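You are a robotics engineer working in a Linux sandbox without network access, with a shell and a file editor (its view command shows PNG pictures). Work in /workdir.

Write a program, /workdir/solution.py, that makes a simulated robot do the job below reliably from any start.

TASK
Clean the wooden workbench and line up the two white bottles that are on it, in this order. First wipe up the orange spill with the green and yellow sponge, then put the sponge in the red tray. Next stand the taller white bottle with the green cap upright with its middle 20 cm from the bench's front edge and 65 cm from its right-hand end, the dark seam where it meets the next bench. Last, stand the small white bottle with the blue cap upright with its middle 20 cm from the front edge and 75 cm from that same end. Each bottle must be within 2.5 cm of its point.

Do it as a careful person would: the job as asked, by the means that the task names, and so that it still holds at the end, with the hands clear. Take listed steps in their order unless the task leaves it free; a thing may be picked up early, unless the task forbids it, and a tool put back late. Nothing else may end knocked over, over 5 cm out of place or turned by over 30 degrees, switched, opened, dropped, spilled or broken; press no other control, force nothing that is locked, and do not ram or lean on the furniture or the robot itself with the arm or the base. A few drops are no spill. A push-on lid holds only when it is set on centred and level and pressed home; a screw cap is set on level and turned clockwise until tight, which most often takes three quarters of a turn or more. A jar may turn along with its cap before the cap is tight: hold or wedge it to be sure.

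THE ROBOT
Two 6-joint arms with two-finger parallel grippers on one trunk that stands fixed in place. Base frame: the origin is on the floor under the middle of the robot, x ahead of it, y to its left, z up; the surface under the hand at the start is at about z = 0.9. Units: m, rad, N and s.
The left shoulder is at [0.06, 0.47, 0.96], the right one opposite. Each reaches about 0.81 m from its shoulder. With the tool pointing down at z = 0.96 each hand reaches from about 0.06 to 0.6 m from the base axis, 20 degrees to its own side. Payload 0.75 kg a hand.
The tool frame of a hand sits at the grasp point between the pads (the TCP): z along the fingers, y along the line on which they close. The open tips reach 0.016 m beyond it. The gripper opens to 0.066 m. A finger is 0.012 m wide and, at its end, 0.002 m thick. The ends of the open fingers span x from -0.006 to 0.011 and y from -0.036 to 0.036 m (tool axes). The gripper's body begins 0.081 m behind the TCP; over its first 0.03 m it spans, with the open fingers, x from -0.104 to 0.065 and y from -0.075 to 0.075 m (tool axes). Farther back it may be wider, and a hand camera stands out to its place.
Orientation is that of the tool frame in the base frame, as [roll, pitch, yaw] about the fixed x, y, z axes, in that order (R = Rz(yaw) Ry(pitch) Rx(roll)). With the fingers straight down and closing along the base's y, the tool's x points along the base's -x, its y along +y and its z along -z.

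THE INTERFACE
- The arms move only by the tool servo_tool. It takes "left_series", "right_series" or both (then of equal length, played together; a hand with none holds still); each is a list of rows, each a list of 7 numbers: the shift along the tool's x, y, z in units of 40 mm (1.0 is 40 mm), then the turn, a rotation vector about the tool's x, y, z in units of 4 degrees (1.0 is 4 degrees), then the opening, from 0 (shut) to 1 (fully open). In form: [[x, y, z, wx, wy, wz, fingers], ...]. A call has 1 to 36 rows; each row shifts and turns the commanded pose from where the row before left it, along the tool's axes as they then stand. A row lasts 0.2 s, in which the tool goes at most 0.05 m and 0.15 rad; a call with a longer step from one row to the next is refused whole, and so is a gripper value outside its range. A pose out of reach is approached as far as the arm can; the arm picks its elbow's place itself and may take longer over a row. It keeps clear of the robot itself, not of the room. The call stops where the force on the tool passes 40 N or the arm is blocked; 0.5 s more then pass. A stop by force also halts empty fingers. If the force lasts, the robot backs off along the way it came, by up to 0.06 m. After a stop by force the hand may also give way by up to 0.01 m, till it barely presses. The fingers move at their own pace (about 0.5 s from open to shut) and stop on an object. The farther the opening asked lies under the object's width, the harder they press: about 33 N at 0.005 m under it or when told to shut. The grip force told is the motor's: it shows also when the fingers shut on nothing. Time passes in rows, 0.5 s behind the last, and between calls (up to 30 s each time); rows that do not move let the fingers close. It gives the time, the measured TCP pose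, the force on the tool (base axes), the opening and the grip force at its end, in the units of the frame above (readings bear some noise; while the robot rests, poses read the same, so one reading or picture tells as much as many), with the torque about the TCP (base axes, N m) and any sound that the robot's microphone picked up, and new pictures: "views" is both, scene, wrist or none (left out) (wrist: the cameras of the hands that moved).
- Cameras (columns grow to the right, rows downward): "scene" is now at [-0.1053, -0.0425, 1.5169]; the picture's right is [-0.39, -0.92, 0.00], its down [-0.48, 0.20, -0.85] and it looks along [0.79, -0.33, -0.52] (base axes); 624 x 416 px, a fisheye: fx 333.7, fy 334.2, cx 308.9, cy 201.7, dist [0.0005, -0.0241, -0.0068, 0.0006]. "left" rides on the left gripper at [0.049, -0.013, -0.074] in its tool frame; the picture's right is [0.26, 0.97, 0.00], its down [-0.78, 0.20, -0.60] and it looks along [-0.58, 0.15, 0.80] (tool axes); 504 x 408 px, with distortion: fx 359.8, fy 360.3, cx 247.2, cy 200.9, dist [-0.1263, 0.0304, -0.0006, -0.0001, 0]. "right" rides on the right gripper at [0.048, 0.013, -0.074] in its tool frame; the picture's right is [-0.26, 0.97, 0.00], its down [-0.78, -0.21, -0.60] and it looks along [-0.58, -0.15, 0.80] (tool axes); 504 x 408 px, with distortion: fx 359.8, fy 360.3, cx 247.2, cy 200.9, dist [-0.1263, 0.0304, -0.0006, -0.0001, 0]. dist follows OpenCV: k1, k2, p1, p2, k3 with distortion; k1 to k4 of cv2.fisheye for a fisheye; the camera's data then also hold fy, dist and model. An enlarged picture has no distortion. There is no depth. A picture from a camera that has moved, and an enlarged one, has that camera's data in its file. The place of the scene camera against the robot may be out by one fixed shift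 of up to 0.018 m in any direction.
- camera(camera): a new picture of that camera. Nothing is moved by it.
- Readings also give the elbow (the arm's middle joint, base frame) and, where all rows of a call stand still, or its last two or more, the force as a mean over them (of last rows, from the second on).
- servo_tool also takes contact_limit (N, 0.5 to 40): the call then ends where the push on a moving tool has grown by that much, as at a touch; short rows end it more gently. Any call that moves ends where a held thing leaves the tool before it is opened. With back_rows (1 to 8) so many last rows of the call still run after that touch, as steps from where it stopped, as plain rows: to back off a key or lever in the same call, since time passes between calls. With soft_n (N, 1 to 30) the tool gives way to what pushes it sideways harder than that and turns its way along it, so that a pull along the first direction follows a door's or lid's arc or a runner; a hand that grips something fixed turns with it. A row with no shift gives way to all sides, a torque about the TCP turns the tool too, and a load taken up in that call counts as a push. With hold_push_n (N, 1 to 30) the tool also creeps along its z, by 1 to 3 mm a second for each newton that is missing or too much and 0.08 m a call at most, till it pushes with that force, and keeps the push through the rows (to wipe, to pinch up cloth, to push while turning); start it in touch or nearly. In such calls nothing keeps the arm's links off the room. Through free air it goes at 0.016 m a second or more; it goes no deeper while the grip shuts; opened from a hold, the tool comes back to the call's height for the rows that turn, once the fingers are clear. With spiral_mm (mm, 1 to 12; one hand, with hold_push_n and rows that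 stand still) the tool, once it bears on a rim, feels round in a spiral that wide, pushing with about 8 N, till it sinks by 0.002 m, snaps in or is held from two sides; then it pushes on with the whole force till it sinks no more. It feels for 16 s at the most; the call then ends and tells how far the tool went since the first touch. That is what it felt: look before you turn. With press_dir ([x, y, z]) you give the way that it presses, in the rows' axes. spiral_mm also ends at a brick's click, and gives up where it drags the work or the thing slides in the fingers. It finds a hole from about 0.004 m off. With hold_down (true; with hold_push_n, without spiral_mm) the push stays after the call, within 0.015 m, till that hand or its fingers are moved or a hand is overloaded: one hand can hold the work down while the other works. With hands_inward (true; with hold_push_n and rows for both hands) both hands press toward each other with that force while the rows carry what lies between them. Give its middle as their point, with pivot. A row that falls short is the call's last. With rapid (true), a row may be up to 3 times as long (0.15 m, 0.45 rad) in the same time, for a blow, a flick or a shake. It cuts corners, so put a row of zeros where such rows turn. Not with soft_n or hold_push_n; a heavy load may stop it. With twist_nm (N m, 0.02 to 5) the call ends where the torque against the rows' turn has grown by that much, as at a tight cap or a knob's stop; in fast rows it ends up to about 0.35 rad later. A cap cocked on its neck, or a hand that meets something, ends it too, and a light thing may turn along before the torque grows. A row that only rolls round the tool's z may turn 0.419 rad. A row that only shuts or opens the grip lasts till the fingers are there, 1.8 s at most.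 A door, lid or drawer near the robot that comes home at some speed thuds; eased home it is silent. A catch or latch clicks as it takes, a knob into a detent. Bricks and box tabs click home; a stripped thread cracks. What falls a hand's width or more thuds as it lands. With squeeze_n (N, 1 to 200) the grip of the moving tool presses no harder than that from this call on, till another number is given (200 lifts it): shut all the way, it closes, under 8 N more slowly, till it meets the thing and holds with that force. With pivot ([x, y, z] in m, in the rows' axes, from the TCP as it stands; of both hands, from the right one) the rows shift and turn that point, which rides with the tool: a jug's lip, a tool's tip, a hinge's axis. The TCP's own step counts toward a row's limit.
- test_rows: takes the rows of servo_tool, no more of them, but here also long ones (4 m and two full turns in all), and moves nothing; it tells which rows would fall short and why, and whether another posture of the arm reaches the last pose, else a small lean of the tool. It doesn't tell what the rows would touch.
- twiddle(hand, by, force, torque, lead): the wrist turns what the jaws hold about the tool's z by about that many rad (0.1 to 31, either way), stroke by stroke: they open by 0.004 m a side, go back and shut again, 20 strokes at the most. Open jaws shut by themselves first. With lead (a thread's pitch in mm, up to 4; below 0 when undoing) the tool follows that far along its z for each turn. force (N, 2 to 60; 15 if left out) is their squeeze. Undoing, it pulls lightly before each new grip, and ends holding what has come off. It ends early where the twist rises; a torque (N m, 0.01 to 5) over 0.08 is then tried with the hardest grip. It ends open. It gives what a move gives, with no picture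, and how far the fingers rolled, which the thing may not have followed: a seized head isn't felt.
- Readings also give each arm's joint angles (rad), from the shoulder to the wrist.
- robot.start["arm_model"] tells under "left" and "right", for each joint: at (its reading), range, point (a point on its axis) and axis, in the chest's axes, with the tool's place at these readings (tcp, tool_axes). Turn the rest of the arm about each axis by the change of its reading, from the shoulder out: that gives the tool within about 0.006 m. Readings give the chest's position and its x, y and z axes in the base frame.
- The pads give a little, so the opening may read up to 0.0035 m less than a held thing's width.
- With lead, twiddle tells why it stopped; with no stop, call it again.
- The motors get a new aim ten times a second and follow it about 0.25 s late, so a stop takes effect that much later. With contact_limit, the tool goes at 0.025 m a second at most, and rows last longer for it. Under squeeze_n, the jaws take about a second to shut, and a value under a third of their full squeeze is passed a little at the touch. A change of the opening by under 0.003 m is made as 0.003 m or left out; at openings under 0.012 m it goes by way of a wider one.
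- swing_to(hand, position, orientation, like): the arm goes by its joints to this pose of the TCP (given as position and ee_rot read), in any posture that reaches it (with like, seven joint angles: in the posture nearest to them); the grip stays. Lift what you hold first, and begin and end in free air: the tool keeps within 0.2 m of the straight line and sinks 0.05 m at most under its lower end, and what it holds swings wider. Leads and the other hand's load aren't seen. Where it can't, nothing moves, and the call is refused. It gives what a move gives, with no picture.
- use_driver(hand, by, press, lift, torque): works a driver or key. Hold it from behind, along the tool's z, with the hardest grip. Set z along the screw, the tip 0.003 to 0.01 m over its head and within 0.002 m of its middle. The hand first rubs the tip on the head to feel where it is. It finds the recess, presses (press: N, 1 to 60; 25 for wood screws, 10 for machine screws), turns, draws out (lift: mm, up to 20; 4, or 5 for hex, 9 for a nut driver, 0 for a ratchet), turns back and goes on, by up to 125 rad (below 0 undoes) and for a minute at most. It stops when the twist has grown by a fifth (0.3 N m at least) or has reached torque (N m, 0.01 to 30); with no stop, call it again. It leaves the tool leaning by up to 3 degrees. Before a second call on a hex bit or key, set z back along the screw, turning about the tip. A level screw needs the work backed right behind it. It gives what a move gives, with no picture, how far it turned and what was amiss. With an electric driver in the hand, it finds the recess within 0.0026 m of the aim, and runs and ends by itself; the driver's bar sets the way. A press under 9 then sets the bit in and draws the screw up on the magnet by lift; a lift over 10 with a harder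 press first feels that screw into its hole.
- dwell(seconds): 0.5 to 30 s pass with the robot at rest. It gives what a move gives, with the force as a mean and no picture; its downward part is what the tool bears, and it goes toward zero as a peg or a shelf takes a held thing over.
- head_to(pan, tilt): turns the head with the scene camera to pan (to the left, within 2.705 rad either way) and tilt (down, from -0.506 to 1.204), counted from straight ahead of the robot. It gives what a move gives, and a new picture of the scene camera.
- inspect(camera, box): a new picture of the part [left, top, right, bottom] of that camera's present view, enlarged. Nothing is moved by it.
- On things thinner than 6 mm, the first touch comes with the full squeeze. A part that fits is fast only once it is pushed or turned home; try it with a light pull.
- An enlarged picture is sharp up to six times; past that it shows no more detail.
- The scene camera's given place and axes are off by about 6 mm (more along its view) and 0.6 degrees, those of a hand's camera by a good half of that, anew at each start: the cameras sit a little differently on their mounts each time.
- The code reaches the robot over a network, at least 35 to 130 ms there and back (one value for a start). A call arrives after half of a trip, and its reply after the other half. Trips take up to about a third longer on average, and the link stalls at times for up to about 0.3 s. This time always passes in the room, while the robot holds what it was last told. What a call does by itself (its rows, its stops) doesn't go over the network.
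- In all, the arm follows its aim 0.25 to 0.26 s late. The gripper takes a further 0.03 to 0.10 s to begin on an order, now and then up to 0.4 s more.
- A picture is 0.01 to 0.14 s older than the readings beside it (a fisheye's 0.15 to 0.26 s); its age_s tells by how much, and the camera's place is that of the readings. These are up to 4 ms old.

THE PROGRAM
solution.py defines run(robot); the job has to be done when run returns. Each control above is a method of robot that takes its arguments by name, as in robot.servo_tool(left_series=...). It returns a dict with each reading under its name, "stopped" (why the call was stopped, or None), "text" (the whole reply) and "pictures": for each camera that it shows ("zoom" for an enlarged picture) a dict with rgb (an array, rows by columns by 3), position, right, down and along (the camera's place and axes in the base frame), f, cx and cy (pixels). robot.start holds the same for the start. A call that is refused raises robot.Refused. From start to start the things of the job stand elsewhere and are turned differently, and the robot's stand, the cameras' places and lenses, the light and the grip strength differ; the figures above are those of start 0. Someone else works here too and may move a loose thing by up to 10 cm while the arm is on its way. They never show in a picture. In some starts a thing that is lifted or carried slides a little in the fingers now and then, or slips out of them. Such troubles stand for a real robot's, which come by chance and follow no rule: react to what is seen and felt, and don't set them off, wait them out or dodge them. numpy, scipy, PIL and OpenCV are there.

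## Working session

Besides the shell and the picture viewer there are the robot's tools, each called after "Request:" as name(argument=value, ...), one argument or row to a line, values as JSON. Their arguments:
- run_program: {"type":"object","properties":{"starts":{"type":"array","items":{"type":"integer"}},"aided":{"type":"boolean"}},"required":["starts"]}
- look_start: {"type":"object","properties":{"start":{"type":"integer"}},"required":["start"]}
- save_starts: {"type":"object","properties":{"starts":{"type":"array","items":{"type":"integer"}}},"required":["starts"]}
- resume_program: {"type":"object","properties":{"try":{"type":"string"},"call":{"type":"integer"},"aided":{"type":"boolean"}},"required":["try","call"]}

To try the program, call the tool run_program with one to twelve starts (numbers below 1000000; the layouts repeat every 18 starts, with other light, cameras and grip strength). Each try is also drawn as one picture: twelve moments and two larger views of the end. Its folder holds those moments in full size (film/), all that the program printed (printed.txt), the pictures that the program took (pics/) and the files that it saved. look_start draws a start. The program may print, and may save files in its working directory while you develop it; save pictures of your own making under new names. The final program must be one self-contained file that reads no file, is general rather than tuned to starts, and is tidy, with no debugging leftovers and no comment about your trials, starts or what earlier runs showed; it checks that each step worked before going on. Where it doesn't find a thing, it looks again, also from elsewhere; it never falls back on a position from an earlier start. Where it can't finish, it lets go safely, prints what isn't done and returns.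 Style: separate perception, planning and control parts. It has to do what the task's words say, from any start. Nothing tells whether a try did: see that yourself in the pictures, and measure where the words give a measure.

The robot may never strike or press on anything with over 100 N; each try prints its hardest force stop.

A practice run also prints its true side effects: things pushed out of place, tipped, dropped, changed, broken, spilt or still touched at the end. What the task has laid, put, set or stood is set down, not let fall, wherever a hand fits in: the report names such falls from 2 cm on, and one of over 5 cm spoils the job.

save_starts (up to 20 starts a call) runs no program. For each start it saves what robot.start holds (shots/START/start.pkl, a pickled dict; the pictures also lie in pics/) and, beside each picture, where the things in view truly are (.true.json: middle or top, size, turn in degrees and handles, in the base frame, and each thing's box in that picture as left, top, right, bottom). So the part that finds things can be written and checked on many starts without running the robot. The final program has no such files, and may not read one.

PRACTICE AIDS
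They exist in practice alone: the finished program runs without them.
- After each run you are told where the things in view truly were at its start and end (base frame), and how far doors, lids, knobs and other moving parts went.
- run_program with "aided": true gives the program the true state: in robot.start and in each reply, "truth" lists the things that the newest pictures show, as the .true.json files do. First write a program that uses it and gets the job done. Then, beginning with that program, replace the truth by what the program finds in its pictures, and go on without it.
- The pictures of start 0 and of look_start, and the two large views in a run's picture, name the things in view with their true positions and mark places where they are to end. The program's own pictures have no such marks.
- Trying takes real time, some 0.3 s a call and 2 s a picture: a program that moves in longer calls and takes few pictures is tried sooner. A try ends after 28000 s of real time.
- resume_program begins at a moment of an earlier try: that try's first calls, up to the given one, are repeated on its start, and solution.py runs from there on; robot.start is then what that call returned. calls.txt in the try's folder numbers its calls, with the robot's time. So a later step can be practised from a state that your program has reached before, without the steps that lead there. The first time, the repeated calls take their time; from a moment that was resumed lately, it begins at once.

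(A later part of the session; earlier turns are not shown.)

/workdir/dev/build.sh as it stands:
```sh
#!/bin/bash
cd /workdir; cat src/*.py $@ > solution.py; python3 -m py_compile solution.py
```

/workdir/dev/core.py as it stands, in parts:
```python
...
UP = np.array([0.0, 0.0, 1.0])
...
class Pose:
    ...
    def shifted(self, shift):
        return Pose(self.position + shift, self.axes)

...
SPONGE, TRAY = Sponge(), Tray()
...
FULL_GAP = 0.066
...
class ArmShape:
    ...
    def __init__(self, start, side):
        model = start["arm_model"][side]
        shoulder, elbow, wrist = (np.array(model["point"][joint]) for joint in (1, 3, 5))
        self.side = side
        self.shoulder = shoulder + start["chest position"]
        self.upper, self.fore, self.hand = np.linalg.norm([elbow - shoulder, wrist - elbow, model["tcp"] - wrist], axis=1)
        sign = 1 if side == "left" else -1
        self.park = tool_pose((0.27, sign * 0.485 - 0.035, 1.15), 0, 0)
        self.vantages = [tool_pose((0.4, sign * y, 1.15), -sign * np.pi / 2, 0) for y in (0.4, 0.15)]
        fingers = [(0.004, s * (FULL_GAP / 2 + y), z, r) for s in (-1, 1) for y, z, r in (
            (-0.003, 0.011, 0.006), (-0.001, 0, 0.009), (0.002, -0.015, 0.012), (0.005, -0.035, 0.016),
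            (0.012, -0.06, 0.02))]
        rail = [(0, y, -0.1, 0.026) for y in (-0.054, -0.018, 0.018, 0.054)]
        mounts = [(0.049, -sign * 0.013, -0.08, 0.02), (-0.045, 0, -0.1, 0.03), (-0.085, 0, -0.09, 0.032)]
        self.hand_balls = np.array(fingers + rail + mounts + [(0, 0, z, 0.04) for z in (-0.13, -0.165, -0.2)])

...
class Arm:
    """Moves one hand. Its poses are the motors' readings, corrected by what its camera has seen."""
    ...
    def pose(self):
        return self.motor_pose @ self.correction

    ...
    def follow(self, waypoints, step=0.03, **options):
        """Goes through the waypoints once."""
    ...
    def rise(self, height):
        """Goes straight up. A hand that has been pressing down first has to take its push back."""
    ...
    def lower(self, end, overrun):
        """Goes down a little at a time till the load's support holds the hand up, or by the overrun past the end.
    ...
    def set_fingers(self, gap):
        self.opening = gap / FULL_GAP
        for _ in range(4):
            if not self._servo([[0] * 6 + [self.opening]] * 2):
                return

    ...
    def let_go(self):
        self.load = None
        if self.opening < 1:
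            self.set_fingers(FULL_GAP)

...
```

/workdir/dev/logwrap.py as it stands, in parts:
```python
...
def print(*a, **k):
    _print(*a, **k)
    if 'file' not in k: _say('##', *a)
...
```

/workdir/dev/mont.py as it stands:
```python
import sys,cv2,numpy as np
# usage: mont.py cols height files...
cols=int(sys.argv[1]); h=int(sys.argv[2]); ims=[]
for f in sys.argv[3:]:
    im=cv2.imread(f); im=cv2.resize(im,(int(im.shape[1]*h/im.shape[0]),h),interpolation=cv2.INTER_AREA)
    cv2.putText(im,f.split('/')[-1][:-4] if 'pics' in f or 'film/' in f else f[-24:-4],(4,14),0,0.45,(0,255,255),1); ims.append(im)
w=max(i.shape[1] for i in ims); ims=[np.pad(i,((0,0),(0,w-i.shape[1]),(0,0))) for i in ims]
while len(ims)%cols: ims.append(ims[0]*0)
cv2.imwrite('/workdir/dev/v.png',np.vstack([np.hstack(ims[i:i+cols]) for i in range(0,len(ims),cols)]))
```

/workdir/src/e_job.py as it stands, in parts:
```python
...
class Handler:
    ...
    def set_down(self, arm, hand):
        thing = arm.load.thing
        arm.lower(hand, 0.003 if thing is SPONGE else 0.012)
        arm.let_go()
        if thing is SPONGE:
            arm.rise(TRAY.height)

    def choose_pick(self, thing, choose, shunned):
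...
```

Request:
run_program(
  starts=[1,2,3,4,5,6],
  aided=true,
)

```text
start 1: the program ran to its end; ended at 144 s after 106 calls; force stops 0; side effects: none; picture: runs/012_start1/film.png
truly, at the start (base frame, m): sponge middle [0.261, 0.021, 0.916]; red tray middle [0.45, -0.18, 0.922], turned 90.0 degrees; tyre sealant bottle middle [0.428, 0.266, 0.965], turned -68.0 degrees; tyre bench top top [0.368, 0.12, 0.9], turned -90.0 degrees; thread lock bottle middle [0.323, 0.281, 0.945], turned -138.0 degrees; tube patch middle [0.3, -0.22, 0.901], turned 90.0 degrees; tube patch middle [0.32, -0.26, 0.901], turned 90.0 degrees; tube patch middle [0.3, -0.3, 0.901], turned 90.0 degrees; air hose middle [0.637, 0.143, 0.912]; rubber mallet middle [0.545, 0.42, 0.929], turned 90.0 degrees; half-filled inner tube middle [0.4, -0.48, 0.915], turned 130.0 degrees
truly, at the end (base frame, m): sponge middle [0.462, -0.21, 0.92]; red tray middle [0.451, -0.167, 0.922], turned 91.0 degrees; tyre sealant bottle middle [0.421, 0.019, 0.965], turned -76.0 degrees; tyre bench top top [0.368, 0.12, 0.9], turned -90.0 degrees; thread lock bottle middle [0.421, 0.118, 0.945], turned -162.0 degrees; half-filled inner tube middle [0.4, -0.48, 0.915], turned 130.0 degrees; tube patch middle [0.3, -0.3, 0.901], turned 90.0 degrees; half-filled inner tube middle [0.36, -0.75, 0.915], turned 130.0 degrees; tube patch middle [0.32, -0.26, 0.901], turned 90.0 degrees; rubber mallet middle [0.545, 0.42, 0.929], turned 90.0 degrees; scooter wheel middle [0.37, 0.72, 0.925], turned -70.0 degrees; patch press power switch middle [0.58, -0.555, 0.924], turned to -0.0 degrees (shut 0.0, open 50.0); tube patch middle [0.3, -0.22, 0.901], turned 90.0 degrees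; patch press start button middle [0.593, -0.5, 0.93], slid to -0.0 (shut 0.0, open 0.003)
truly, parts that move: patch press power switch turns from 0 (shut) to 50 (open) degrees: -0 at the start, -0 to -0 on the way, -0 at the end; patch press start button slides from 0 (shut) to 3 (open) mm: -0 at the start, -0 to -0 on the way, -0 at the end; tyre inflator vent button slides from 0 (shut) to 3 (open) mm: -0 at the start, -0 to -0 on the way, -0 at the end; tyre inflator fill button slides from 0 (shut) to 3 (open) mm: -0 at the start, -0 to -0 on the way, -0 at the end; tyre inflator pressure dial turns from 0 (shut) to 120 (open) degrees: -0 at the start, -0 to -0 on the way, -0 at the end; bead breaker lever turns from 0 (shut) to 70 (open) degrees: -0 at the start, -0 to -0 on the way, -0 at the end; compressor power switch turns from 0 (shut) to 50 (open) degrees: -0 at the start, -0 to -0 on the way, -0 at the end
The job is done.

start 2: the program ran to its end; ended at 133 s after 106 calls; force stops 0; side effects: none; picture: runs/012_start2/film.png
truly, at the start (base frame, m): sponge middle [0.449, -0.091, 0.916]; red tray middle [0.455, -0.283, 0.922], turned 74.0 degrees; tyre sealant bottle middle [0.457, 0.163, 0.965], turned 166.0 degrees; tyre bench top top [0.368, 0.07, 0.9], turned -90.0 degrees; thread lock bottle middle [0.356, 0.157, 0.945], turned 57.0 degrees; tube patch middle [0.3, -0.27, 0.901], turned 90.0 degrees; tube patch middle [0.32, -0.31, 0.901], turned 90.0 degrees; tube patch middle [0.3, -0.35, 0.901], turned 90.0 degrees; air hose middle [0.637, 0.094, 0.912]
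truly, at the end (base frame, m): sponge middle [0.444, -0.303, 0.92]; red tray middle [0.45, -0.289, 0.922], turned 73.0 degrees; tyre sealant bottle middle [0.421, -0.03, 0.965], turned 146.0 degrees; tyre bench top top [0.368, 0.07, 0.9], turned -90.0 degrees; thread lock bottle middle [0.422, 0.068, 0.945], turned 50.0 degrees; half-filled inner tube middle [0.4, -0.53, 0.915], turned 130.0 degrees; tube patch middle [0.3, -0.35, 0.901], turned 90.0 degrees; scooter wheel middle [0.37, 0.67, 0.925], turned -70.0 degrees; tube patch middle [0.32, -0.31, 0.901], turned 90.0 degrees; rubber mallet middle [0.545, 0.37, 0.929], turned 90.0 degrees; tube patch middle [0.3, -0.27, 0.901], turned 90.0 degrees; half-filled inner tube middle [0.36, -0.8, 0.915], turned 130.0 degrees; patch press start button middle [0.593, -0.55, 0.93], slid to -0.0 (shut 0.0, open 0.003); patch press power switch middle [0.581, -0.605, 0.924], turned to -0.0 degrees (shut 0.0, open 50.0)
truly, parts that move: patch press start button slides from 0 (shut) to 3 (open) mm: -0 at the start, -0 to -0 on the way, -0 at the end; patch press power switch turns from 0 (shut) to 50 (open) degrees: -0 at the start, -0 to -0 on the way, -0 at the end; tyre inflator vent button slides from 0 (shut) to 3 (open) mm: -0 at the start, -0 to -0 on the way, -0 at the end; tyre inflator fill button slides from 0 (shut) to 3 (open) mm: -0 at the start, -0 to -0 on the way, -0 at the end; tyre inflator pressure dial turns from 0 (shut) to 120 (open) degrees: -0 at the start, -0 to -0 on the way, -0 at the end; bead breaker lever turns from 0 (shut) to 70 (open) degrees: -0 at the start, -0 to -0 on the way, -0 at the end
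The job is done.

start 3: the program ran to its end; ended at 207 s after 173 calls; force stops 0; side effects: none; picture: runs/012_start3/film.png
truly, at the start (base frame, m): sponge middle [0.272, -0.16, 0.916]; red tray middle [0.446, -0.335, 0.922], turned -94.0 degrees; tyre sealant bottle middle [0.433, 0.192, 0.965], turned 91.0 degrees; tyre bench top top [0.368, 0.02, 0.9], turned -90.0 degrees; thread lock bottle middle [0.365, 0.185, 0.945], turned 148.0 degrees; tube patch middle [0.3, -0.32, 0.901], turned 90.0 degrees; tube patch middle [0.32, -0.36, 0.901], turned 90.0 degrees; tube patch middle [0.3, -0.4, 0.901], turned 90.0 degrees; air hose middle [0.637, 0.044, 0.912]; rubber mallet middle [0.545, 0.32, 0.929], turned 90.0 degrees
truly, at the end (base frame, m): sponge middle [0.45, -0.379, 0.92]; red tray middle [0.446, -0.335, 0.922], turned -94.0 degrees; tyre sealant bottle middle [0.419, -0.081, 0.965], turned 160.0 degrees; tyre bench top top [0.368, 0.02, 0.9], turned -90.0 degrees; thread lock bottle middle [0.419, 0.019, 0.945], turned -175.0 degrees; half-filled inner tube middle [0.4, -0.58, 0.915], turned 130.0 degrees; tube patch middle [0.3, -0.4, 0.901], turned 90.0 degrees; scooter wheel middle [0.37, 0.62, 0.925], turned -70.0 degrees; tube patch middle [0.32, -0.36, 0.901], turned 90.0 degrees; tube patch middle [0.3, -0.32, 0.901], turned 90.0 degrees; rubber mallet middle [0.545, 0.32, 0.929], turned 90.0 degrees; patch press start button middle [0.593, -0.6, 0.93], slid to -0.0 (shut 0.0, open 0.003); patch press power switch middle [0.581, -0.655, 0.924], turned to -0.0 degrees (shut 0.0, open 50.0); half-filled inner tube middle [0.36, -0.85, 0.915], turned 130.0 degrees
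truly, parts that move: patch press start button slides from 0 (shut) to 3 (open) mm: -0 at the start, -0 to -0 on the way, -0 at the end; patch press power switch turns from 0 (shut) to 50 (open) degrees: -0 at the start, -0 to -0 on the way, -0 at the end; tyre inflator vent button slides from 0 (shut) to 3 (open) mm: -0 at the start, -0 to -0 on the way, -0 at the end; tyre inflator fill button slides from 0 (shut) to 3 (open) mm: -0 at the start, -0 to -0 on the way, -0 at the end; tyre inflator pressure dial turns from 0 (shut) to 120 (open) degrees: -0 at the start, -0 to -0 on the way, -0 at the end; bead breaker lever turns from 0 (shut) to 70 (open) degrees: -0 at the start, -0 to -0 on the way, -0 at the end; compressor power switch turns from 0 (shut) to 50 (open) degrees: -0 at the start, -0 to -0 on the way, -0 at the end; compressor drain valve turns from 0 (shut) to 90 (open) degrees: -0 at the start, -0 to -0 on the way, -0 at the end
The job is done.

start 4: the program ran to its end; ended at 190 s after 133 calls; force stops 0; side effects: none; picture: runs/012_start4/film.png
truly, at the start (base frame, m): sponge middle [0.324, -0.212, 0.916]; red tray middle [0.468, -0.333, 0.922], turned 180.0 degrees; tyre sealant bottle middle [0.426, 0.131, 0.965], turned -106.0 degrees; tyre bench top top [0.368, 0.02, 0.9], turned -90.0 degrees; thread lock bottle middle [0.365, 0.122, 0.945], turned -98.0 degrees; tube patch middle [0.3, -0.32, 0.901], turned 90.0 degrees; tube patch middle [0.32, -0.36, 0.901], turned 90.0 degrees; tube patch middle [0.3, -0.4, 0.901], turned 90.0 degrees; air hose middle [0.637, 0.043, 0.912]; half-filled inner tube middle [0.4, -0.58, 0.915], turned 130.0 degrees; air chuck middle [0.71, -0.085, 0.957], turned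 -90.0 degrees
truly, at the end (base frame, m): sponge middle [0.465, -0.315, 0.92]; red tray middle [0.464, -0.335, 0.922], turned 180.0 degrees; tyre sealant bottle middle [0.422, -0.078, 0.965], turned -50.0 degrees; tyre bench top top [0.368, 0.02, 0.9], turned -90.0 degrees; thread lock bottle middle [0.422, 0.019, 0.945], turned -100.0 degrees; half-filled inner tube middle [0.4, -0.58, 0.915], turned 130.0 degrees; tube patch middle [0.3, -0.4, 0.901], turned 90.0 degrees; scooter wheel middle [0.37, 0.62, 0.925], turned -70.0 degrees; tube patch middle [0.32, -0.36, 0.901], turned 90.0 degrees; tube patch middle [0.3, -0.32, 0.901], turned 90.0 degrees; rubber mallet middle [0.545, 0.32, 0.929], turned 90.0 degrees; patch press start button middle [0.593, -0.6, 0.93], slid to -0.0 (shut 0.0, open 0.003); patch press power switch middle [0.58, -0.655, 0.924], turned to -0.0 degrees (shut 0.0, open 50.0); half-filled inner tube middle [0.36, -0.85, 0.915], turned 130.0 degrees
truly, parts that move: patch press start button slides from 0 (shut) to 3 (open) mm: -0 at the start, -0 to -0 on the way, -0 at the end; patch press power switch turns from 0 (shut) to 50 (open) degrees: -0 at the start, -0 to -0 on the way, -0 at the end; tyre inflator vent button slides from 0 (shut) to 3 (open) mm: -0 at the start, -0 to -0 on the way, -0 at the end; tyre inflator fill button slides from 0 (shut) to 3 (open) mm: -0 at the start, -0 to -0 on the way, -0 at the end; tyre inflator pressure dial turns from 0 (shut) to 120 (open) degrees: -0 at the start, -0 to -0 on the way, -0 at the end; bead breaker lever turns from 0 (shut) to 70 (open) degrees: -0 at the start, -0 to -0 on the way, -0 at the end; compressor power switch turns from 0 (shut) to 50 (open) degrees: -0 at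 the start, -0 to -0 on the way, -0 at the end
The job is done.

start 5: the program ran to its end; ended at 158 s after 128 calls; force stops 0; side effects: none; picture: runs/012_start5/film.png
truly, at the start (base frame, m): sponge middle [0.408, -0.208, 0.916]; red tray middle [0.475, -0.354, 0.922], turned -7.0 degrees; tyre sealant bottle middle [0.515, 0.1, 0.965], turned 126.0 degrees; tyre bench top top [0.418, 0.02, 0.9], turned -90.0 degrees; thread lock bottle middle [0.299, 0.128, 0.945], turned 60.0 degrees; tube patch middle [0.35, -0.32, 0.901], turned 90.0 degrees; tube patch middle [0.37, -0.36, 0.901], turned 90.0 degrees; tube patch middle [0.35, -0.4, 0.901], turned 90.0 degrees; half-filled inner tube middle [0.45, -0.58, 0.915], turned 130.0 degrees
truly, at the end (base frame, m): sponge middle [0.474, -0.353, 0.92]; red tray middle [0.471, -0.357, 0.922], turned -7.0 degrees; tyre sealant bottle middle [0.477, -0.084, 0.965], turned 81.0 degrees; tyre bench top top [0.418, 0.02, 0.9], turned -90.0 degrees; thread lock bottle middle [0.466, 0.009, 0.945], turned 105.0 degrees; tube patch middle [0.35, -0.4, 0.901], turned 90.0 degrees; half-filled inner tube middle [0.45, -0.58, 0.915], turned 130.0 degrees; tube patch middle [0.37, -0.36, 0.901], turned 90.0 degrees; scooter wheel middle [0.42, 0.62, 0.925], turned -70.0 degrees; tube patch middle [0.35, -0.32, 0.901], turned 90.0 degrees; rubber mallet middle [0.595, 0.32, 0.929], turned 90.0 degrees; half-filled inner tube middle [0.41, -0.85, 0.915], turned 130.0 degrees; patch press start button middle [0.643, -0.6, 0.93], slid to -0.0 (shut 0.0, open 0.003)
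truly, parts that move: patch press power switch turns from 0 (shut) to 50 (open) degrees: -0 at the start, -0 to -0 on the way, -0 at the end; patch press start button slides from 0 (shut) to 3 (open) mm: -0 at the start, -0 to -0 on the way, -0 at the end; tyre inflator vent button slides from 0 (shut) to 3 (open) mm: -0 at the start, -0 to -0 on the way, -0 at the end; tyre inflator fill button slides from 0 (shut) to 3 (open) mm: -0 at the start, -0 to -0 on the way, -0 at the end; tyre inflator pressure dial turns from 0 (shut) to 120 (open) degrees: -0 at the start, -0 to -0 on the way, -0 at the end; bead breaker lever turns from 0 (shut) to 70 (open) degrees: -0 at the start, -0 to -0 on the way, -0 at the end; compressor power switch turns from 0 (shut) to 50 (open) degrees: -0 at the start, -0 to -0 on the way, -0 at the end
Setback: the hand's camera does not see the tall bottle where it was.
The job is done.

start 6: the program ran to its end; ended at 150 s after 113 calls; force stops 0; side effects: none; picture: runs/012_start6/film.png
truly, at the start (base frame, m): sponge middle [0.351, -0.063, 0.916]; red tray middle [0.481, -0.232, 0.922], turned -9.0 degrees; tyre sealant bottle middle [0.502, 0.095, 0.965], turned -90.0 degrees; tyre bench top top [0.418, 0.02, 0.9], turned -90.0 degrees; thread lock bottle middle [0.317, 0.088, 0.945], turned 66.0 degrees; tube patch middle [0.35, -0.32, 0.901], turned 90.0 degrees; tube patch middle [0.37, -0.36, 0.901], turned 90.0 degrees; tube patch middle [0.35, -0.4, 0.901], turned 90.0 degrees
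truly, at the end (base frame, m): sponge middle [0.49, -0.236, 0.92]; red tray middle [0.478, -0.235, 0.922], turned -9.0 degrees; tyre sealant bottle middle [0.476, -0.078, 0.965], turned -88.0 degrees; tyre bench top top [0.418, 0.02, 0.9], turned -90.0 degrees; thread lock bottle middle [0.47, 0.017, 0.945], turned 80.0 degrees; tube patch middle [0.35, -0.4, 0.901], turned 90.0 degrees; half-filled inner tube middle [0.45, -0.58, 0.915], turned 130.0 degrees; tube patch middle [0.37, -0.36, 0.901], turned 90.0 degrees; scooter wheel middle [0.42, 0.62, 0.925], turned -70.0 degrees; tube patch middle [0.35, -0.32, 0.901], turned 90.0 degrees; rubber mallet middle [0.595, 0.32, 0.929], turned 90.0 degrees; half-filled inner tube middle [0.41, -0.85, 0.915], turned 130.0 degrees; patch press start button middle [0.643, -0.6, 0.93], slid to -0.0 (shut 0.0, open 0.003); patch press power switch middle [0.631, -0.655, 0.924], turned to -0.0 degrees (shut 0.0, open 50.0)
truly, parts that move: patch press power switch turns from 0 (shut) to 50 (open) degrees: -0 at the start, -0 to -0 on the way, -0 at the end; patch press start button slides from 0 (shut) to 3 (open) mm: -0 at the start, -0 to -0 on the way, -0 at the end; tyre inflator vent button slides from 0 (shut) to 3 (open) mm: -0 at the start, -0 to -0 on the way, -0 at the end; tyre inflator fill button slides from 0 (shut) to 3 (open) mm: -0 at the start, -0 to -0 on the way, -0 at the end; tyre inflator pressure dial turns from 0 (shut) to 120 (open) degrees: -0 at the start, -0 to -0 on the way, -0 at the end; bead breaker lever turns from 0 (shut) to 70 (open) degrees: -0 at the start, -0 to -0 on the way, -0 at the end
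The job is done.
```

```bash
cd /workdir && cat > dev/seg.sh <<'EOF'
#!/bin/bash
# usage: seg.sh run start from-pattern to-pattern
awk -v a="$3" -v b="$4" '$0~a{p=1} p{print} p&&$0~b{exit}' runs/$1_start$2/log.txt | sed -e 's/stopped in row \([0-9]*\) ([a-z]* hand): the held thing left the tool; the commanded pose is now the measured one/held\1/' -e 's/, /,/g' | cut -c1-170
EOF
chmod +x dev/seg.sh; dev/seg.sh 012 3 "align_with" "park<clear"; echo; dev/seg.sh 012 1 "rise<rub_over" "park<clear"
```

```text
32 ser rise<rub_over r3 t54 p[0.406,0.084,0.928] F[-18.1,-31.0,-5.9] g0.031/11.4 | spong [0.408,0.072,0.923] 0.94
33 ser rise<rub_over r2 t55 p[0.406,0.084,0.939] F[-18.6,-31.9,-6.0] g0.031/11.7 | spong [0.408,0.072,0.933] 0.95
34 ser move<bring r25 t62 p[0.462,-0.175,0.982] F[-14.5,-12.1,-5.1] g0.031/10.7 | spong [0.461,-0.186,0.972] 0.991
35 ins zoom<notice_moves
36 ins zoom<find_residue | spong [0.461,-0.185,0.972] 0.991
37 ser lower<set_down r7 t64 p[0.468,-0.175,0.938] F[1.6,3.8,6.8] g0.031/10.5 | spong [0.467,-0.187,0.928] 0.946 | red t [0.454,-0.18,0.922] 0
38 ser lower<set_down r3 t65 p[0.466,-0.178,0.932] F[3.0,4.0,6.7] g0.031/11.9 | spong [0.466,-0.191,0.922] 0.94
39 ser lower<set_down r3 t66 p[0.467,-0.178,0.928] F[2.9,1.1,6.9] g0.031/12.0 | spong [0.466,-0.19,0.921] 0.938
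40 ser lower<set_down r3 t67 p[0.467,-0.177,0.928] F[2.3,1.2,11.2] g0.031/11.6 | spong [0.466,-0.19,0.92] 0.937
41 ser lower<set_down r3 t69 p[0.468,-0.176,0.927] F[-2.7,-3.1,15.3] g0.031/11.1 | spong [0.467,-0.189,0.92] 0.937 | red t [0.455,-0.179,0.922] 0
42 ser set_fingers<let_go r2 t70 p[0.469,-0.176,0.928] F[1.2,0.1,14.0] g0.065/0.1 | spong [0.469,-0.189,0.92] 0.936 | red t [0.456,-0.164,0.922] 0
43 ser rise<set_down r5 t71 p[0.463,-0.18,0.94] F[-4.9,-4.5,-7.5] g0.066/0.2 | spong [0.463,-0.192,0.92] 0.936 | red t [0.451,-0.167,0.922] 0
44 ser rise<set_down r4 t73 p[0.463,-0.18,0.967] F[-0.7,-0.9,-9.8] g0.066/0.0 | spong [0.463,-0.196,0.928] 0.953
45 ser park<clear_hands r6 t74 p[0.432,-0.178,1.042] F[-1.4,-1.0,-9.5] g0.066/0.1 | spong [0.462,-0.21,0.92] 0.936
```

```bash
cd /workdir && dev/seg.sh 012 3 "align_with|aim_at|sight" "zoom<survey" | head -70
```

```text
13 cam view<sight
    sight sponge tool-axes shift [-5.0,-3.1,4.3] turn [1.2,-0.3,0.6] in-tool [-4.1,4.1,94.4] corr [0.0,0.0,0.0] [0.0,0.0,0.0]
14 ser move<take r3 t19 p[0.258,-0.168,0.97] F[-5.5,-9.9,-1.3] g0.066/0.1
15 cam view<sight
    sight sponge tool-axes shift [0.7,0.8,-0.6] turn [-0.2,-0.0,-0.1] in-tool [4.1,-1.7,59.8] corr [4.4,1.1,-4.2] [-1.2,0.3,-0.6]
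16 ser move<straddle r5 t21 p[0.273,-0.146,0.968] F[-3.4,-12.5,-2.5] g0.066/0.1
17 ser move<straddle r5 t22 p[0.273,-0.144,0.952] F[0.7,2.0,6.6] g0.066/0.0
18 ser move<straddle r2 t23 p[0.27,-0.148,0.946] F[0.4,2.6,5.8] g0.066/0.0
19 ser straddle<take r15 t27 p[0.282,-0.172,0.93] F[6.4,11.5,-1.2] g0.066/0.1 | spong [0.279,-0.172,0.918] 0.934
20 cam view<sight
    sight sponge tool-axes shift [-0.2,-0.7,-1.2] turn [-2.3,0.3,2.0] in-tool [4.3,-0.7,13.8] corr [3.7,0.5,-3.6] [-1.0,0.3,-0.5]
21 ser move<straddle r2 t28 p[0.285,-0.174,0.925] F[5.7,12.2,-0.3] g0.066/0.1 | spong [0.281,-0.174,0.916] 0.932
22 ser set_fingers<grip r2 t30 p[0.286,-0.173,0.926] F[1.8,2.5,2.3] g0.027/13.3 STOP held1 | spong [0.281,-0.174,0.917] 0.934
23 ser set_fingers<grip r2 t31 p[0.286,-0.173,0.926] F[1.4,3.5,1.9] g0.027/13.7
24 ser rise<take r3 t32 p[0.284,-0.176,0.936] F[0.1,0.3,-10.1] g0.027/13.0 | spong [0.28,-0.177,0.925] 0.943
25 ser rise<take r2 t33 p[0.284,-0.176,0.946] F[0.5,0.4,-8.9] g0.027/12.9 | spong [0.28,-0.176,0.935] 0.953
26 ser move<rub_over r12 t36 p[0.432,-0.062,0.961] F[-13.7,-11.8,-3.6] g0.027/12.8 | spong [0.432,-0.064,0.953] 0.973
27 ser move<rub_over r1 t37 p[0.435,-0.063,0.951] F[0.8,0.5,6.5] g0.027/13.0 | spong [0.435,-0.064,0.942] 0.962
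28 ins zoom<notice_moves
29 ser rub_over<wipe r4 t38 p[0.436,-0.064,0.927] F[3.0,2.2,7.8] g0.027/13.3 | spong [0.435,-0.065,0.919] 0.937
30 ser rub<rub_over r36 t46 p[0.437,-0.038,0.916] F[11.6,21.1,12.7] g0.027/14.7 | spong [0.437,-0.038,0.916] 0.936
31 ser rub<rub_over r5 t48 p[0.419,-0.032,0.917] F[-6.0,-16.0,5.1] g0.027/14.6 | spong [0.419,-0.035,0.916] 0.935
32 ser rise<rub_over r3 t49 p[0.41,-0.029,0.923] F[-9.0,-12.9,-2.5] g0.027/13.5 | spong [0.41,-0.031,0.918] 0.935
33 ser rise<rub_over r2 t50 p[0.408,-0.028,0.928] F[-5.9,-8.7,-6.4] g0.027/13.2 | spong [0.408,-0.03,0.921] 0.939
34 ser rise<rub_over r1 t51 p[0.408,-0.029,0.931] F[-3.4,-4.6,-6.9] g0.027/13.0 | spong [0.407,-0.03,0.923] 0.941
35 ser move<bring r25 t56 p[0.454,-0.348,1.002] F[5.3,2.0,5.6] g0.027/13.3 | spong [0.452,-0.348,0.992] 1.01
36 ser move<bring r1 t57 p[0.455,-0.352,0.992] F[1.0,0.9,6.5] g0.027/13.2 | spong [0.452,-0.352,0.982] 1.001
37 ins zoom<notice_moves
38 ins zoom<find_residue | spong [0.452,-0.352,0.982] 1.0
39 ser lower<set_down r7 t60 p[0.455,-0.351,0.938] F[2.5,-0.3,6.7] g0.027/13.1 | spong [0.453,-0.352,0.927] 0.946
40 ser lower<set_down r3 t61 p[0.456,-0.35,0.932] F[2.7,2.1,6.3] g0.027/13.9 | spong [0.453,-0.351,0.922] 0.94
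41 ser lower<set_down r3 t62 p[0.456,-0.35,0.928] F[2.7,2.1,8.9] g0.027/14.0 | spong [0.454,-0.351,0.921] 0.938
42 ser lower<set_down r3 t63 p[0.456,-0.351,0.925] F[4.1,2.5,10.7] g0.027/14.4 | spong [0.454,-0.352,0.92] 0.938
43 ser set_fingers<let_go r2 t65 p[0.456,-0.351,0.925] F[2.8,1.8,0.2] g0.066/0.1 | spong [0.455,-0.352,0.92] 0.936
44 ser rise<set_down r5 t66 p[0.451,-0.353,0.948] F[-0.2,-0.6,-9.8] g0.066/0.0 | spong [0.453,-0.354,0.92] 0.936
45 ser rise<set_down r3 t68 p[0.451,-0.353,0.969] F[-0.9,0.5,-9.0] g0.066/0.0 | spong [0.453,-0.358,0.929] 0.954
46 ser park<clear_hands r6 t70 p[0.42,-0.351,1.042] F[0.8,-0.2,-9.1] g0.066/0.1 | spong [0.45,-0.379,0.92] 0.936
47 ser park<clear_hands r3 t71 p[0.419,-0.351,1.12] F[-0.4,-0.7,-7.9] g0.066/0.1
48 ser park<clear_hands r10 t73 p[0.272,-0.52,1.152] F[5.8,-0.1,-0.3] g0.066/0.0
49 ins zoom<survey
```

```bash
cd /workdir && for s in 2 4 5 6; do echo == $s; dev/seg.sh 012 $s "zoom<find_residue" "park<clear"; done
```

```text
== 2
37 ins zoom<find_residue | spong [0.448,-0.291,0.975] 0.994
38 ser lower<set_down r7 t56 p[0.454,-0.298,0.942] F[2.1,2.0,7.0] g0.030/11.2 | spong [0.452,-0.294,0.93] 0.949
39 ser lower<set_down r3 t57 p[0.454,-0.299,0.936] F[-0.9,-1.5,3.8] g0.030/10.7 | spong [0.452,-0.296,0.923] 0.942
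40 ser lower<set_down r3 t58 p[0.454,-0.3,0.932] F[3.7,1.0,7.9] g0.030/10.4 | spong [0.451,-0.296,0.921] 0.939
41 ser lower<set_down r3 t60 p[0.454,-0.298,0.928] F[1.2,0.8,9.4] g0.030/11.0 | spong [0.451,-0.295,0.92] 0.937
42 ser lower<set_down r3 t61 p[0.454,-0.297,0.925] F[4.6,2.6,13.2] g0.030/11.6 | spong [0.451,-0.294,0.92] 0.937
43 ser set_fingers<let_go r2 t62 p[0.454,-0.296,0.923] F[5.8,2.5,14.0] g0.066/0.1 | spong [0.451,-0.294,0.92] 0.936 | red t [0.454,-0.286,0.922] 0
44 ser rise<set_down r5 t64 p[0.448,-0.299,0.944] F[-0.5,-1.4,-10.3] g0.066/0.0 | spong [0.447,-0.296,0.92] 0.936 | red t [0.45,-0.289,0.922] 0
45 ser rise<set_down r3 t65 p[0.448,-0.298,0.968] F[-0.3,-0.3,-10.4] g0.066/0.1 | spong [0.444,-0.303,0.92] 0.936
46 ser park<clear_hands r6 t66 p[0.425,-0.291,1.044] F[1.0,-0.6,-9.1] g0.066/0.0
== 4
39 ins zoom<find_residue
40 ser lower<set_down r8 t74 p[0.486,-0.334,0.94] F[3.6,0.1,6.1] g0.030/11.4 | spong [0.488,-0.332,0.931] 0.951
41 ser lower<set_down r3 t75 p[0.486,-0.334,0.934] F[3.0,1.7,7.3] g0.030/11.2 | spong [0.488,-0.332,0.925] 0.945
42 ser lower<set_down r3 t76 p[0.486,-0.334,0.93] F[3.2,2.1,8.1] g0.030/11.0 | spong [0.488,-0.332,0.922] 0.94
43 ser lower<set_down r3 t77 p[0.487,-0.335,0.925] F[-0.5,-0.7,7.7] g0.030/11.2 | spong [0.489,-0.332,0.92] 0.938
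44 ser set_fingers<let_go r2 t78 p[0.487,-0.335,0.922] F[2.1,1.8,6.6] g0.066/0.0 | spong [0.489,-0.332,0.92] 0.936
45 ser rise<set_down r5 t80 p[0.482,-0.337,0.947] F[-0.8,-1.7,-9.6] g0.066/0.1 | spong [0.486,-0.335,0.92] 0.936 | red t [0.464,-0.335,0.922] 0
46 ser rise<set_down r3 t81 p[0.482,-0.337,0.967] F[-0.1,0.5,-9.6] g0.066/0.1 | spong [0.484,-0.333,0.929] 0.954
47 ser park<clear_hands r6 t83 p[0.452,-0.343,1.042] F[0.1,-1.3,-9.3] g0.066/0.0 | spong [0.465,-0.315,0.92] 0.936
== 5
40 ins zoom<find_residue
41 ser lower<set_down r7 t60 p[0.482,-0.349,0.946] F[1.5,0.2,6.4] g0.029/10.5 | spong [0.48,-0.354,0.93] 0.949
42 ser lower<set_down r3 t61 p[0.482,-0.348,0.94] F[-0.7,-1.2,2.9] g0.029/10.9 | spong [0.479,-0.354,0.923] 0.941
43 ser lower<set_down r3 t62 p[0.481,-0.348,0.936] F[2.4,0.1,7.5] g0.029/11.3 | spong [0.478,-0.354,0.921] 0.938
44 ser lower<set_down r3 t63 p[0.481,-0.347,0.932] F[0.8,-1.6,8.8] g0.029/12.2 | spong [0.478,-0.354,0.92] 0.937
45 ser lower<set_down r2 t64 p[0.482,-0.346,0.93] F[0.1,0.4,12.8] g0.030/12.7 | spong [0.478,-0.353,0.92] 0.937
46 ser set_fingers<let_go r2 t65 p[0.481,-0.346,0.926] F[0.7,0.5,7.9] g0.066/0.0 | spong [0.478,-0.353,0.92] 0.936 | red t [0.475,-0.356,0.922] 0
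47 ser rise<set_down r5 t67 p[0.476,-0.347,0.948] F[-0.5,0.6,-8.2] g0.066/0.0 | spong [0.474,-0.353,0.92] 0.936 | red t [0.471,-0.357,0.922] 0
48 ser rise<set_down r3 t68 p[0.476,-0.347,0.971] F[-1.2,1.4,-7.9] g0.066/0.0
49 ser park<clear_hands r6 t70 p[0.453,-0.35,1.047] F[0.3,-0.3,-7.8] g0.066/0.1
== 6
39 ins zoom<find_residue
40 ser lower<set_down r8 t63 p[0.487,-0.234,0.941] F[3.7,0.3,6.7] g0.030/12.3 | spong [0.487,-0.234,0.935] 0.954
41 ser lower<set_down r3 t64 p[0.485,-0.232,0.936] F[2.2,0.4,4.1] g0.030/11.2 | spong [0.485,-0.233,0.93] 0.948
42 ser lower<set_down r3 t66 p[0.484,-0.232,0.929] F[1.4,1.2,4.7] g0.030/12.5 | spong [0.484,-0.233,0.923] 0.94
43 ser lower<set_down r3 t67 p[0.484,-0.232,0.925] F[3.2,1.7,9.0] g0.030/11.7 | spong [0.484,-0.233,0.921] 0.937
44 ser lower<set_down r3 t68 p[0.486,-0.232,0.922] F[2.6,1.1,11.6] g0.030/12.4 | spong [0.485,-0.233,0.92] 0.937
45 ser lower<set_down r3 t69 p[0.486,-0.233,0.921] F[7.4,3.8,18.9] g0.030/12.2 | spong [0.485,-0.233,0.92] 0.938
46 ser set_fingers<let_go r2 t71 p[0.486,-0.232,0.922] F[-3.0,0.0,-0.9] g0.066/0.1 | spong [0.486,-0.232,0.92] 0.936
47 ser rise<set_down r5 t73 p[0.482,-0.236,0.934] F[-3.6,0.2,-8.9] g0.066/0.0 | spong [0.482,-0.235,0.92] 0.936 | red t [0.478,-0.235,0.922] 0
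48 ser rise<set_down r4 t74 p[0.481,-0.236,0.965] F[-0.8,-0.1,-10.0] g0.066/0.0 | spong [0.486,-0.235,0.928] 0.952
49 ser park<clear_hands r6 t76 p[0.48,-0.266,1.037] F[-0.5,0.2,-9.1] g0.066/0.1 | spong [0.49,-0.236,0.92] 0.936
```

```bash
cd /workdir && cat > dev/exp3.py <<'EOF'

def run(robot):
    import pickle
    st=dict(robot.start)
    st.setdefault('arm_model', pickle.loads(MODEL))
    robot.start=st
    arm=Arm(robot,'right')
    def show(tag):
        r=robot.inspect(camera='scene',box=[400,20,530,130])
        t=[t for t in r['truth'] if t['name']=='sponge'][0]
        print(tag,np.round(arm.pose.position,4),arm.gap,t['centre'],t.get('top_z'),{k:v for k,v in t.items() if k in('corners','tilt','size')})
    show('start')
    for i in range(7):
        arm.follow([arm.pose.shifted(0.011*UP)],0.01); show(i)
EOF
python3 - <<'EOF'
import pickle
m=pickle.load(open('/workdir/shots/3/start.pkl','rb'))['arm_model']
open('/workdir/dev/model.py','w').write('\nMODEL='+repr(pickle.dumps(m))+'\n')
EOF
dev/build.sh dev/model.py dev/exp3.py
```

```text
(no output)
```

Request:
resume_program(
  try="012_start3",
  call=43,
  aided=true,
)

```text
start 3: the program ran to its end; ended at 72 s after 15 calls; force stops 0; side effects: sponge is still touched; picture: runs/013_start3/film.png
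truly, at the start (base frame, m): sponge middle [0.272, -0.16, 0.916]; red tray middle [0.446, -0.335, 0.922], turned -94.0 degrees; tyre sealant bottle middle [0.433, 0.192, 0.965], turned 91.0 degrees; tyre bench top top [0.368, 0.02, 0.9], turned -90.0 degrees; thread lock bottle middle [0.365, 0.185, 0.945], turned 148.0 degrees; tube patch middle [0.3, -0.32, 0.901], turned 90.0 degrees; tube patch middle [0.32, -0.36, 0.901], turned 90.0 degrees; tube patch middle [0.3, -0.4, 0.901], turned 90.0 degrees; air hose middle [0.637, 0.044, 0.912]; rubber mallet middle [0.545, 0.32, 0.929], turned 90.0 degrees
truly, at the end (base frame, m): sponge middle [0.455, -0.348, 0.937]; red tray middle [0.444, -0.336, 0.922], turned -94.0 degrees; tyre sealant bottle middle [0.433, 0.192, 0.965], turned 91.0 degrees; tyre bench top top [0.368, 0.02, 0.9], turned -90.0 degrees; thread lock bottle middle [0.365, 0.185, 0.945], turned 148.0 degrees; tube patch middle [0.32, -0.36, 0.901], turned 90.0 degrees; tube patch middle [0.3, -0.32, 0.901], turned 90.0 degrees; tube patch middle [0.3, -0.4, 0.901], turned 90.0 degrees; half-filled inner tube middle [0.4, -0.58, 0.915], turned 130.0 degrees; patch press start button middle [0.593, -0.6, 0.93], slid to -0.0 (shut 0.0, open 0.003); scooter wheel middle [0.37, 0.62, 0.925], turned -70.0 degrees; patch press power switch middle [0.581, -0.655, 0.924], turned to -0.0 degrees (shut 0.0, open 50.0); rubber mallet middle [0.545, 0.32, 0.929], turned 90.0 degrees; air chuck middle [0.71, -0.085, 0.957], turned -90.0 degrees; small tyre middle [0.448, -0.436, 0.61], turned -59.0 degrees; small tyre middle [0.452, -0.202, 0.61], turned 115.0 degrees
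truly, parts that move: tyre inflator vent button slides from 0 (shut) to 3 (open) mm: -0 at the start, -0 to -0 on the way, -0 at the end; tyre inflator fill button slides from 0 (shut) to 3 (open) mm: -0 at the start, -0 to -0 on the way, -0 at the end; tyre inflator pressure dial turns from 0 (shut) to 120 (open) degrees: -0 at the start, -0 to -0 on the way, -0 at the end; bead breaker lever turns from 0 (shut) to 70 (open) degrees: -0 at the start, -0 to -0 on the way, -0 at the end; patch press power switch turns from 0 (shut) to 50 (open) degrees: -0 at the start, -0 to -0 on the way, -0 at the end; patch press start button slides from 0 (shut) to 3 (open) mm: -0 at the start, -0 to -0 on the way, -0 at the end
start [ 0.4563 -0.3511  0.925 ] 0.066 [0.455, -0.352, 0.92] 0.936 {'corners': [[0.407, -0.377, 0.933], [0.497, -0.385, 0.933], [0.502, -0.326, 0.933], [0.413, -0.318, 0.921]]}
0 [ 0.451  -0.3526  0.923 ] 0.066 [0.453, -0.353, 0.92] 0.936 {'corners': [[0.406, -0.38, 0.933], [0.496, -0.386, 0.907], [0.5, -0.326, 0.907], [0.41, -0.32, 0.907]]}
1 [ 0.4496 -0.3531  0.9253] 0.066 [0.452, -0.354, 0.92] 0.936 {'corners': [[0.405, -0.381, 0.933], [0.495, -0.386, 0.933], [0.499, -0.327, 0.907], [0.409, -0.321, 0.907]]}
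2 [ 0.4496 -0.3532  0.935 ] 0.066 [0.452, -0.354, 0.92] 0.936 {'corners': [[0.405, -0.38, 0.933], [0.495, -0.386, 0.933], [0.499, -0.327, 0.907], [0.409, -0.321, 0.933]]}
3 [ 0.4497 -0.3536  0.946 ] 0.066 [0.452, -0.354, 0.92] 0.936 {'corners': [[0.405, -0.38, 0.933], [0.495, -0.386, 0.933], [0.499, -0.327, 0.933], [0.409, -0.321, 0.933]]}
4 [ 0.4494 -0.3539  0.9566] 0.066 [0.452, -0.354, 0.923] 0.941 {'corners': [[0.405, -0.382, 0.932], [0.494, -0.388, 0.932], [0.498, -0.326, 0.913], [0.409, -0.319, 0.913]]}
5 [ 0.4503 -0.3538  0.9682] 0.066 [0.453, -0.351, 0.93] 0.955 {'corners': [[0.408, -0.318, 0.929], [0.409, -0.383, 0.938], [0.498, -0.383, 0.93], [0.497, -0.319, 0.921]]}
6 [ 0.4502 -0.3541  0.9788] 0.066 [0.455, -0.348, 0.937] 0.965 {'corners': [[0.408, -0.319, 0.94], [0.413, -0.384, 0.941], [0.502, -0.377, 0.933], [0.497, -0.312, 0.932]]}
```

```bash
cd /workdir && ls runs/013_start3/pics/*zoom.png | tail -8 | xargs python3 dev/mont.py 4 330
```

```text
(no output)
```

View /workdir/dev/v.png

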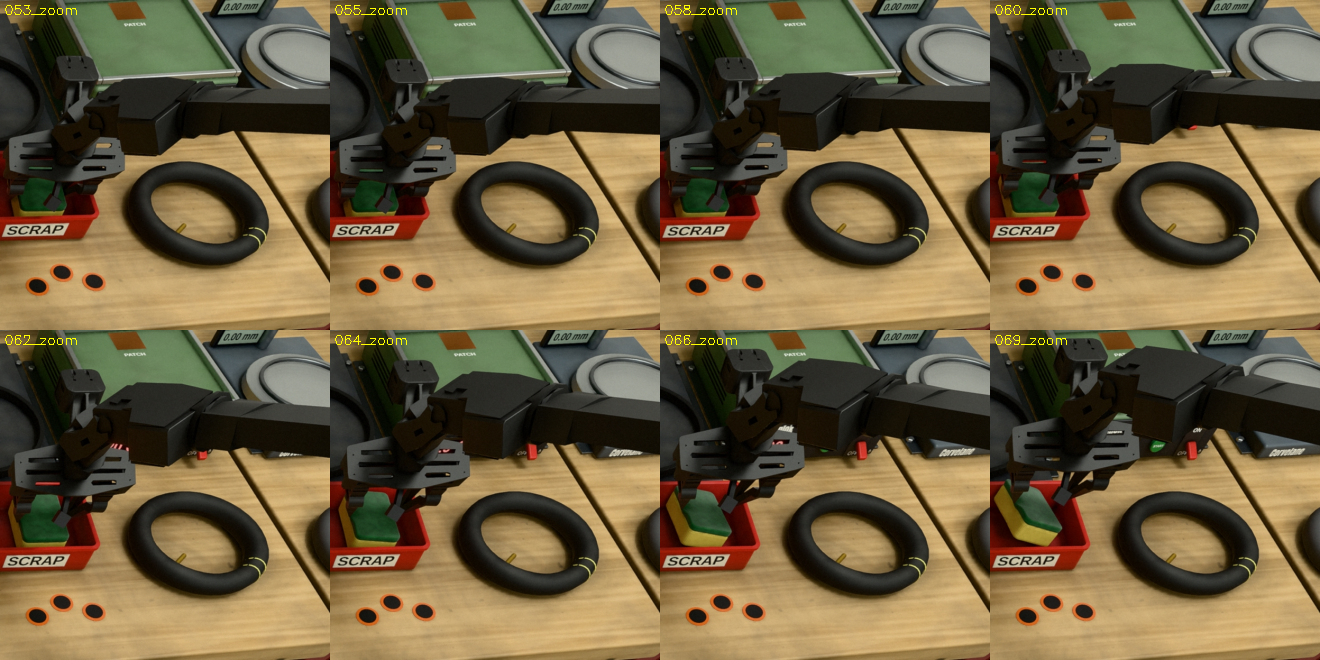

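```bash
cd /workdir && python3 - <<'EOF'
def sub(path, old, new, count=1):
    s=open(path).read()
    assert old in s, (path, old[:60])
    open(path,'w').write(s.replace(old,new,count))
sub('src/e_job.py','''        arm.lower(hand, 0.003 if thing is SPONGE else 0.012)
        arm.let_go()
        if thing is SPONGE:
            arm.rise(TRAY.height)
''','''        arm.lower(hand, -0.001 if thing is SPONGE else 0.012)
        arm.let_go()
        if thing is SPONGE:
            # The hand shifts sideways as it starts to rise, and a finger that rubs on the sponge would hook it.
            arm.rise(0.015)
            arm.set_fingers(0.056)
            arm.set_fingers(FULL_GAP)
            arm.rise(0.035)
''')
EOF
dev/build.sh dev/logwrap.py; dev/seg.sh 012 5 "zoom<survey" "NEVER" | grep -A8 -B12 Setback | grep -v "zoom<survey" | tail -22
```

```text
    survey {'small': ([0.301,0.126],0),'tall ': ([0.517,0.098],0),'red t': ([0.473,-0.36],0),'spong': ([0.479,-0.357],0)} corner [0.2687,-0.7322]
57 ins zoom<find_residue
58 ser move<take l16 t80 p[0.482,0.157,1.019] F[-12.5,7.5,-0.6] g0.066/0.0
59 ins zoom<notice_moves
60 ins zoom<notice_moves
61 cam view<sight
    sight tall bottle tool-axes shift [2.5,-6.5,1.2] turn [-0.6,0.7,-1.1] in-tool [53.2,-5.3,128.5] corr [0.0,0.0,0.0] [0.0,0.0,0.0]
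62 ser move<take l3 t82 p[0.492,0.129,1.0] F[-13.3,9.9,-0.6] g0.066/0.1
63 cam view<sight
    sight tall bottle tool-axes shift [-8.7,5.8,8.5] turn [0.2,-3.6,2.6] in-tool [47.7,5.3,101.8] corr [-1.0,6.9,-1.8] [0.6,-0.7,1.1]
## Setback: the hand's camera does not see the tall bottle where it was.
64 ser park<clear_hands l6 t84 p[0.466,0.178,1.039] F[14.3,-8.2,-0.5] g0.066/0.1
65 ser park<clear_hands l3 t86 p[0.463,0.18,1.111] F[-0.1,-1.1,-8.5] g0.066/0.0
66 ser park<clear_hands l14 t89 p[0.269,0.452,1.152] F[2.2,-1.6,-8.9] g0.066/0.0
```

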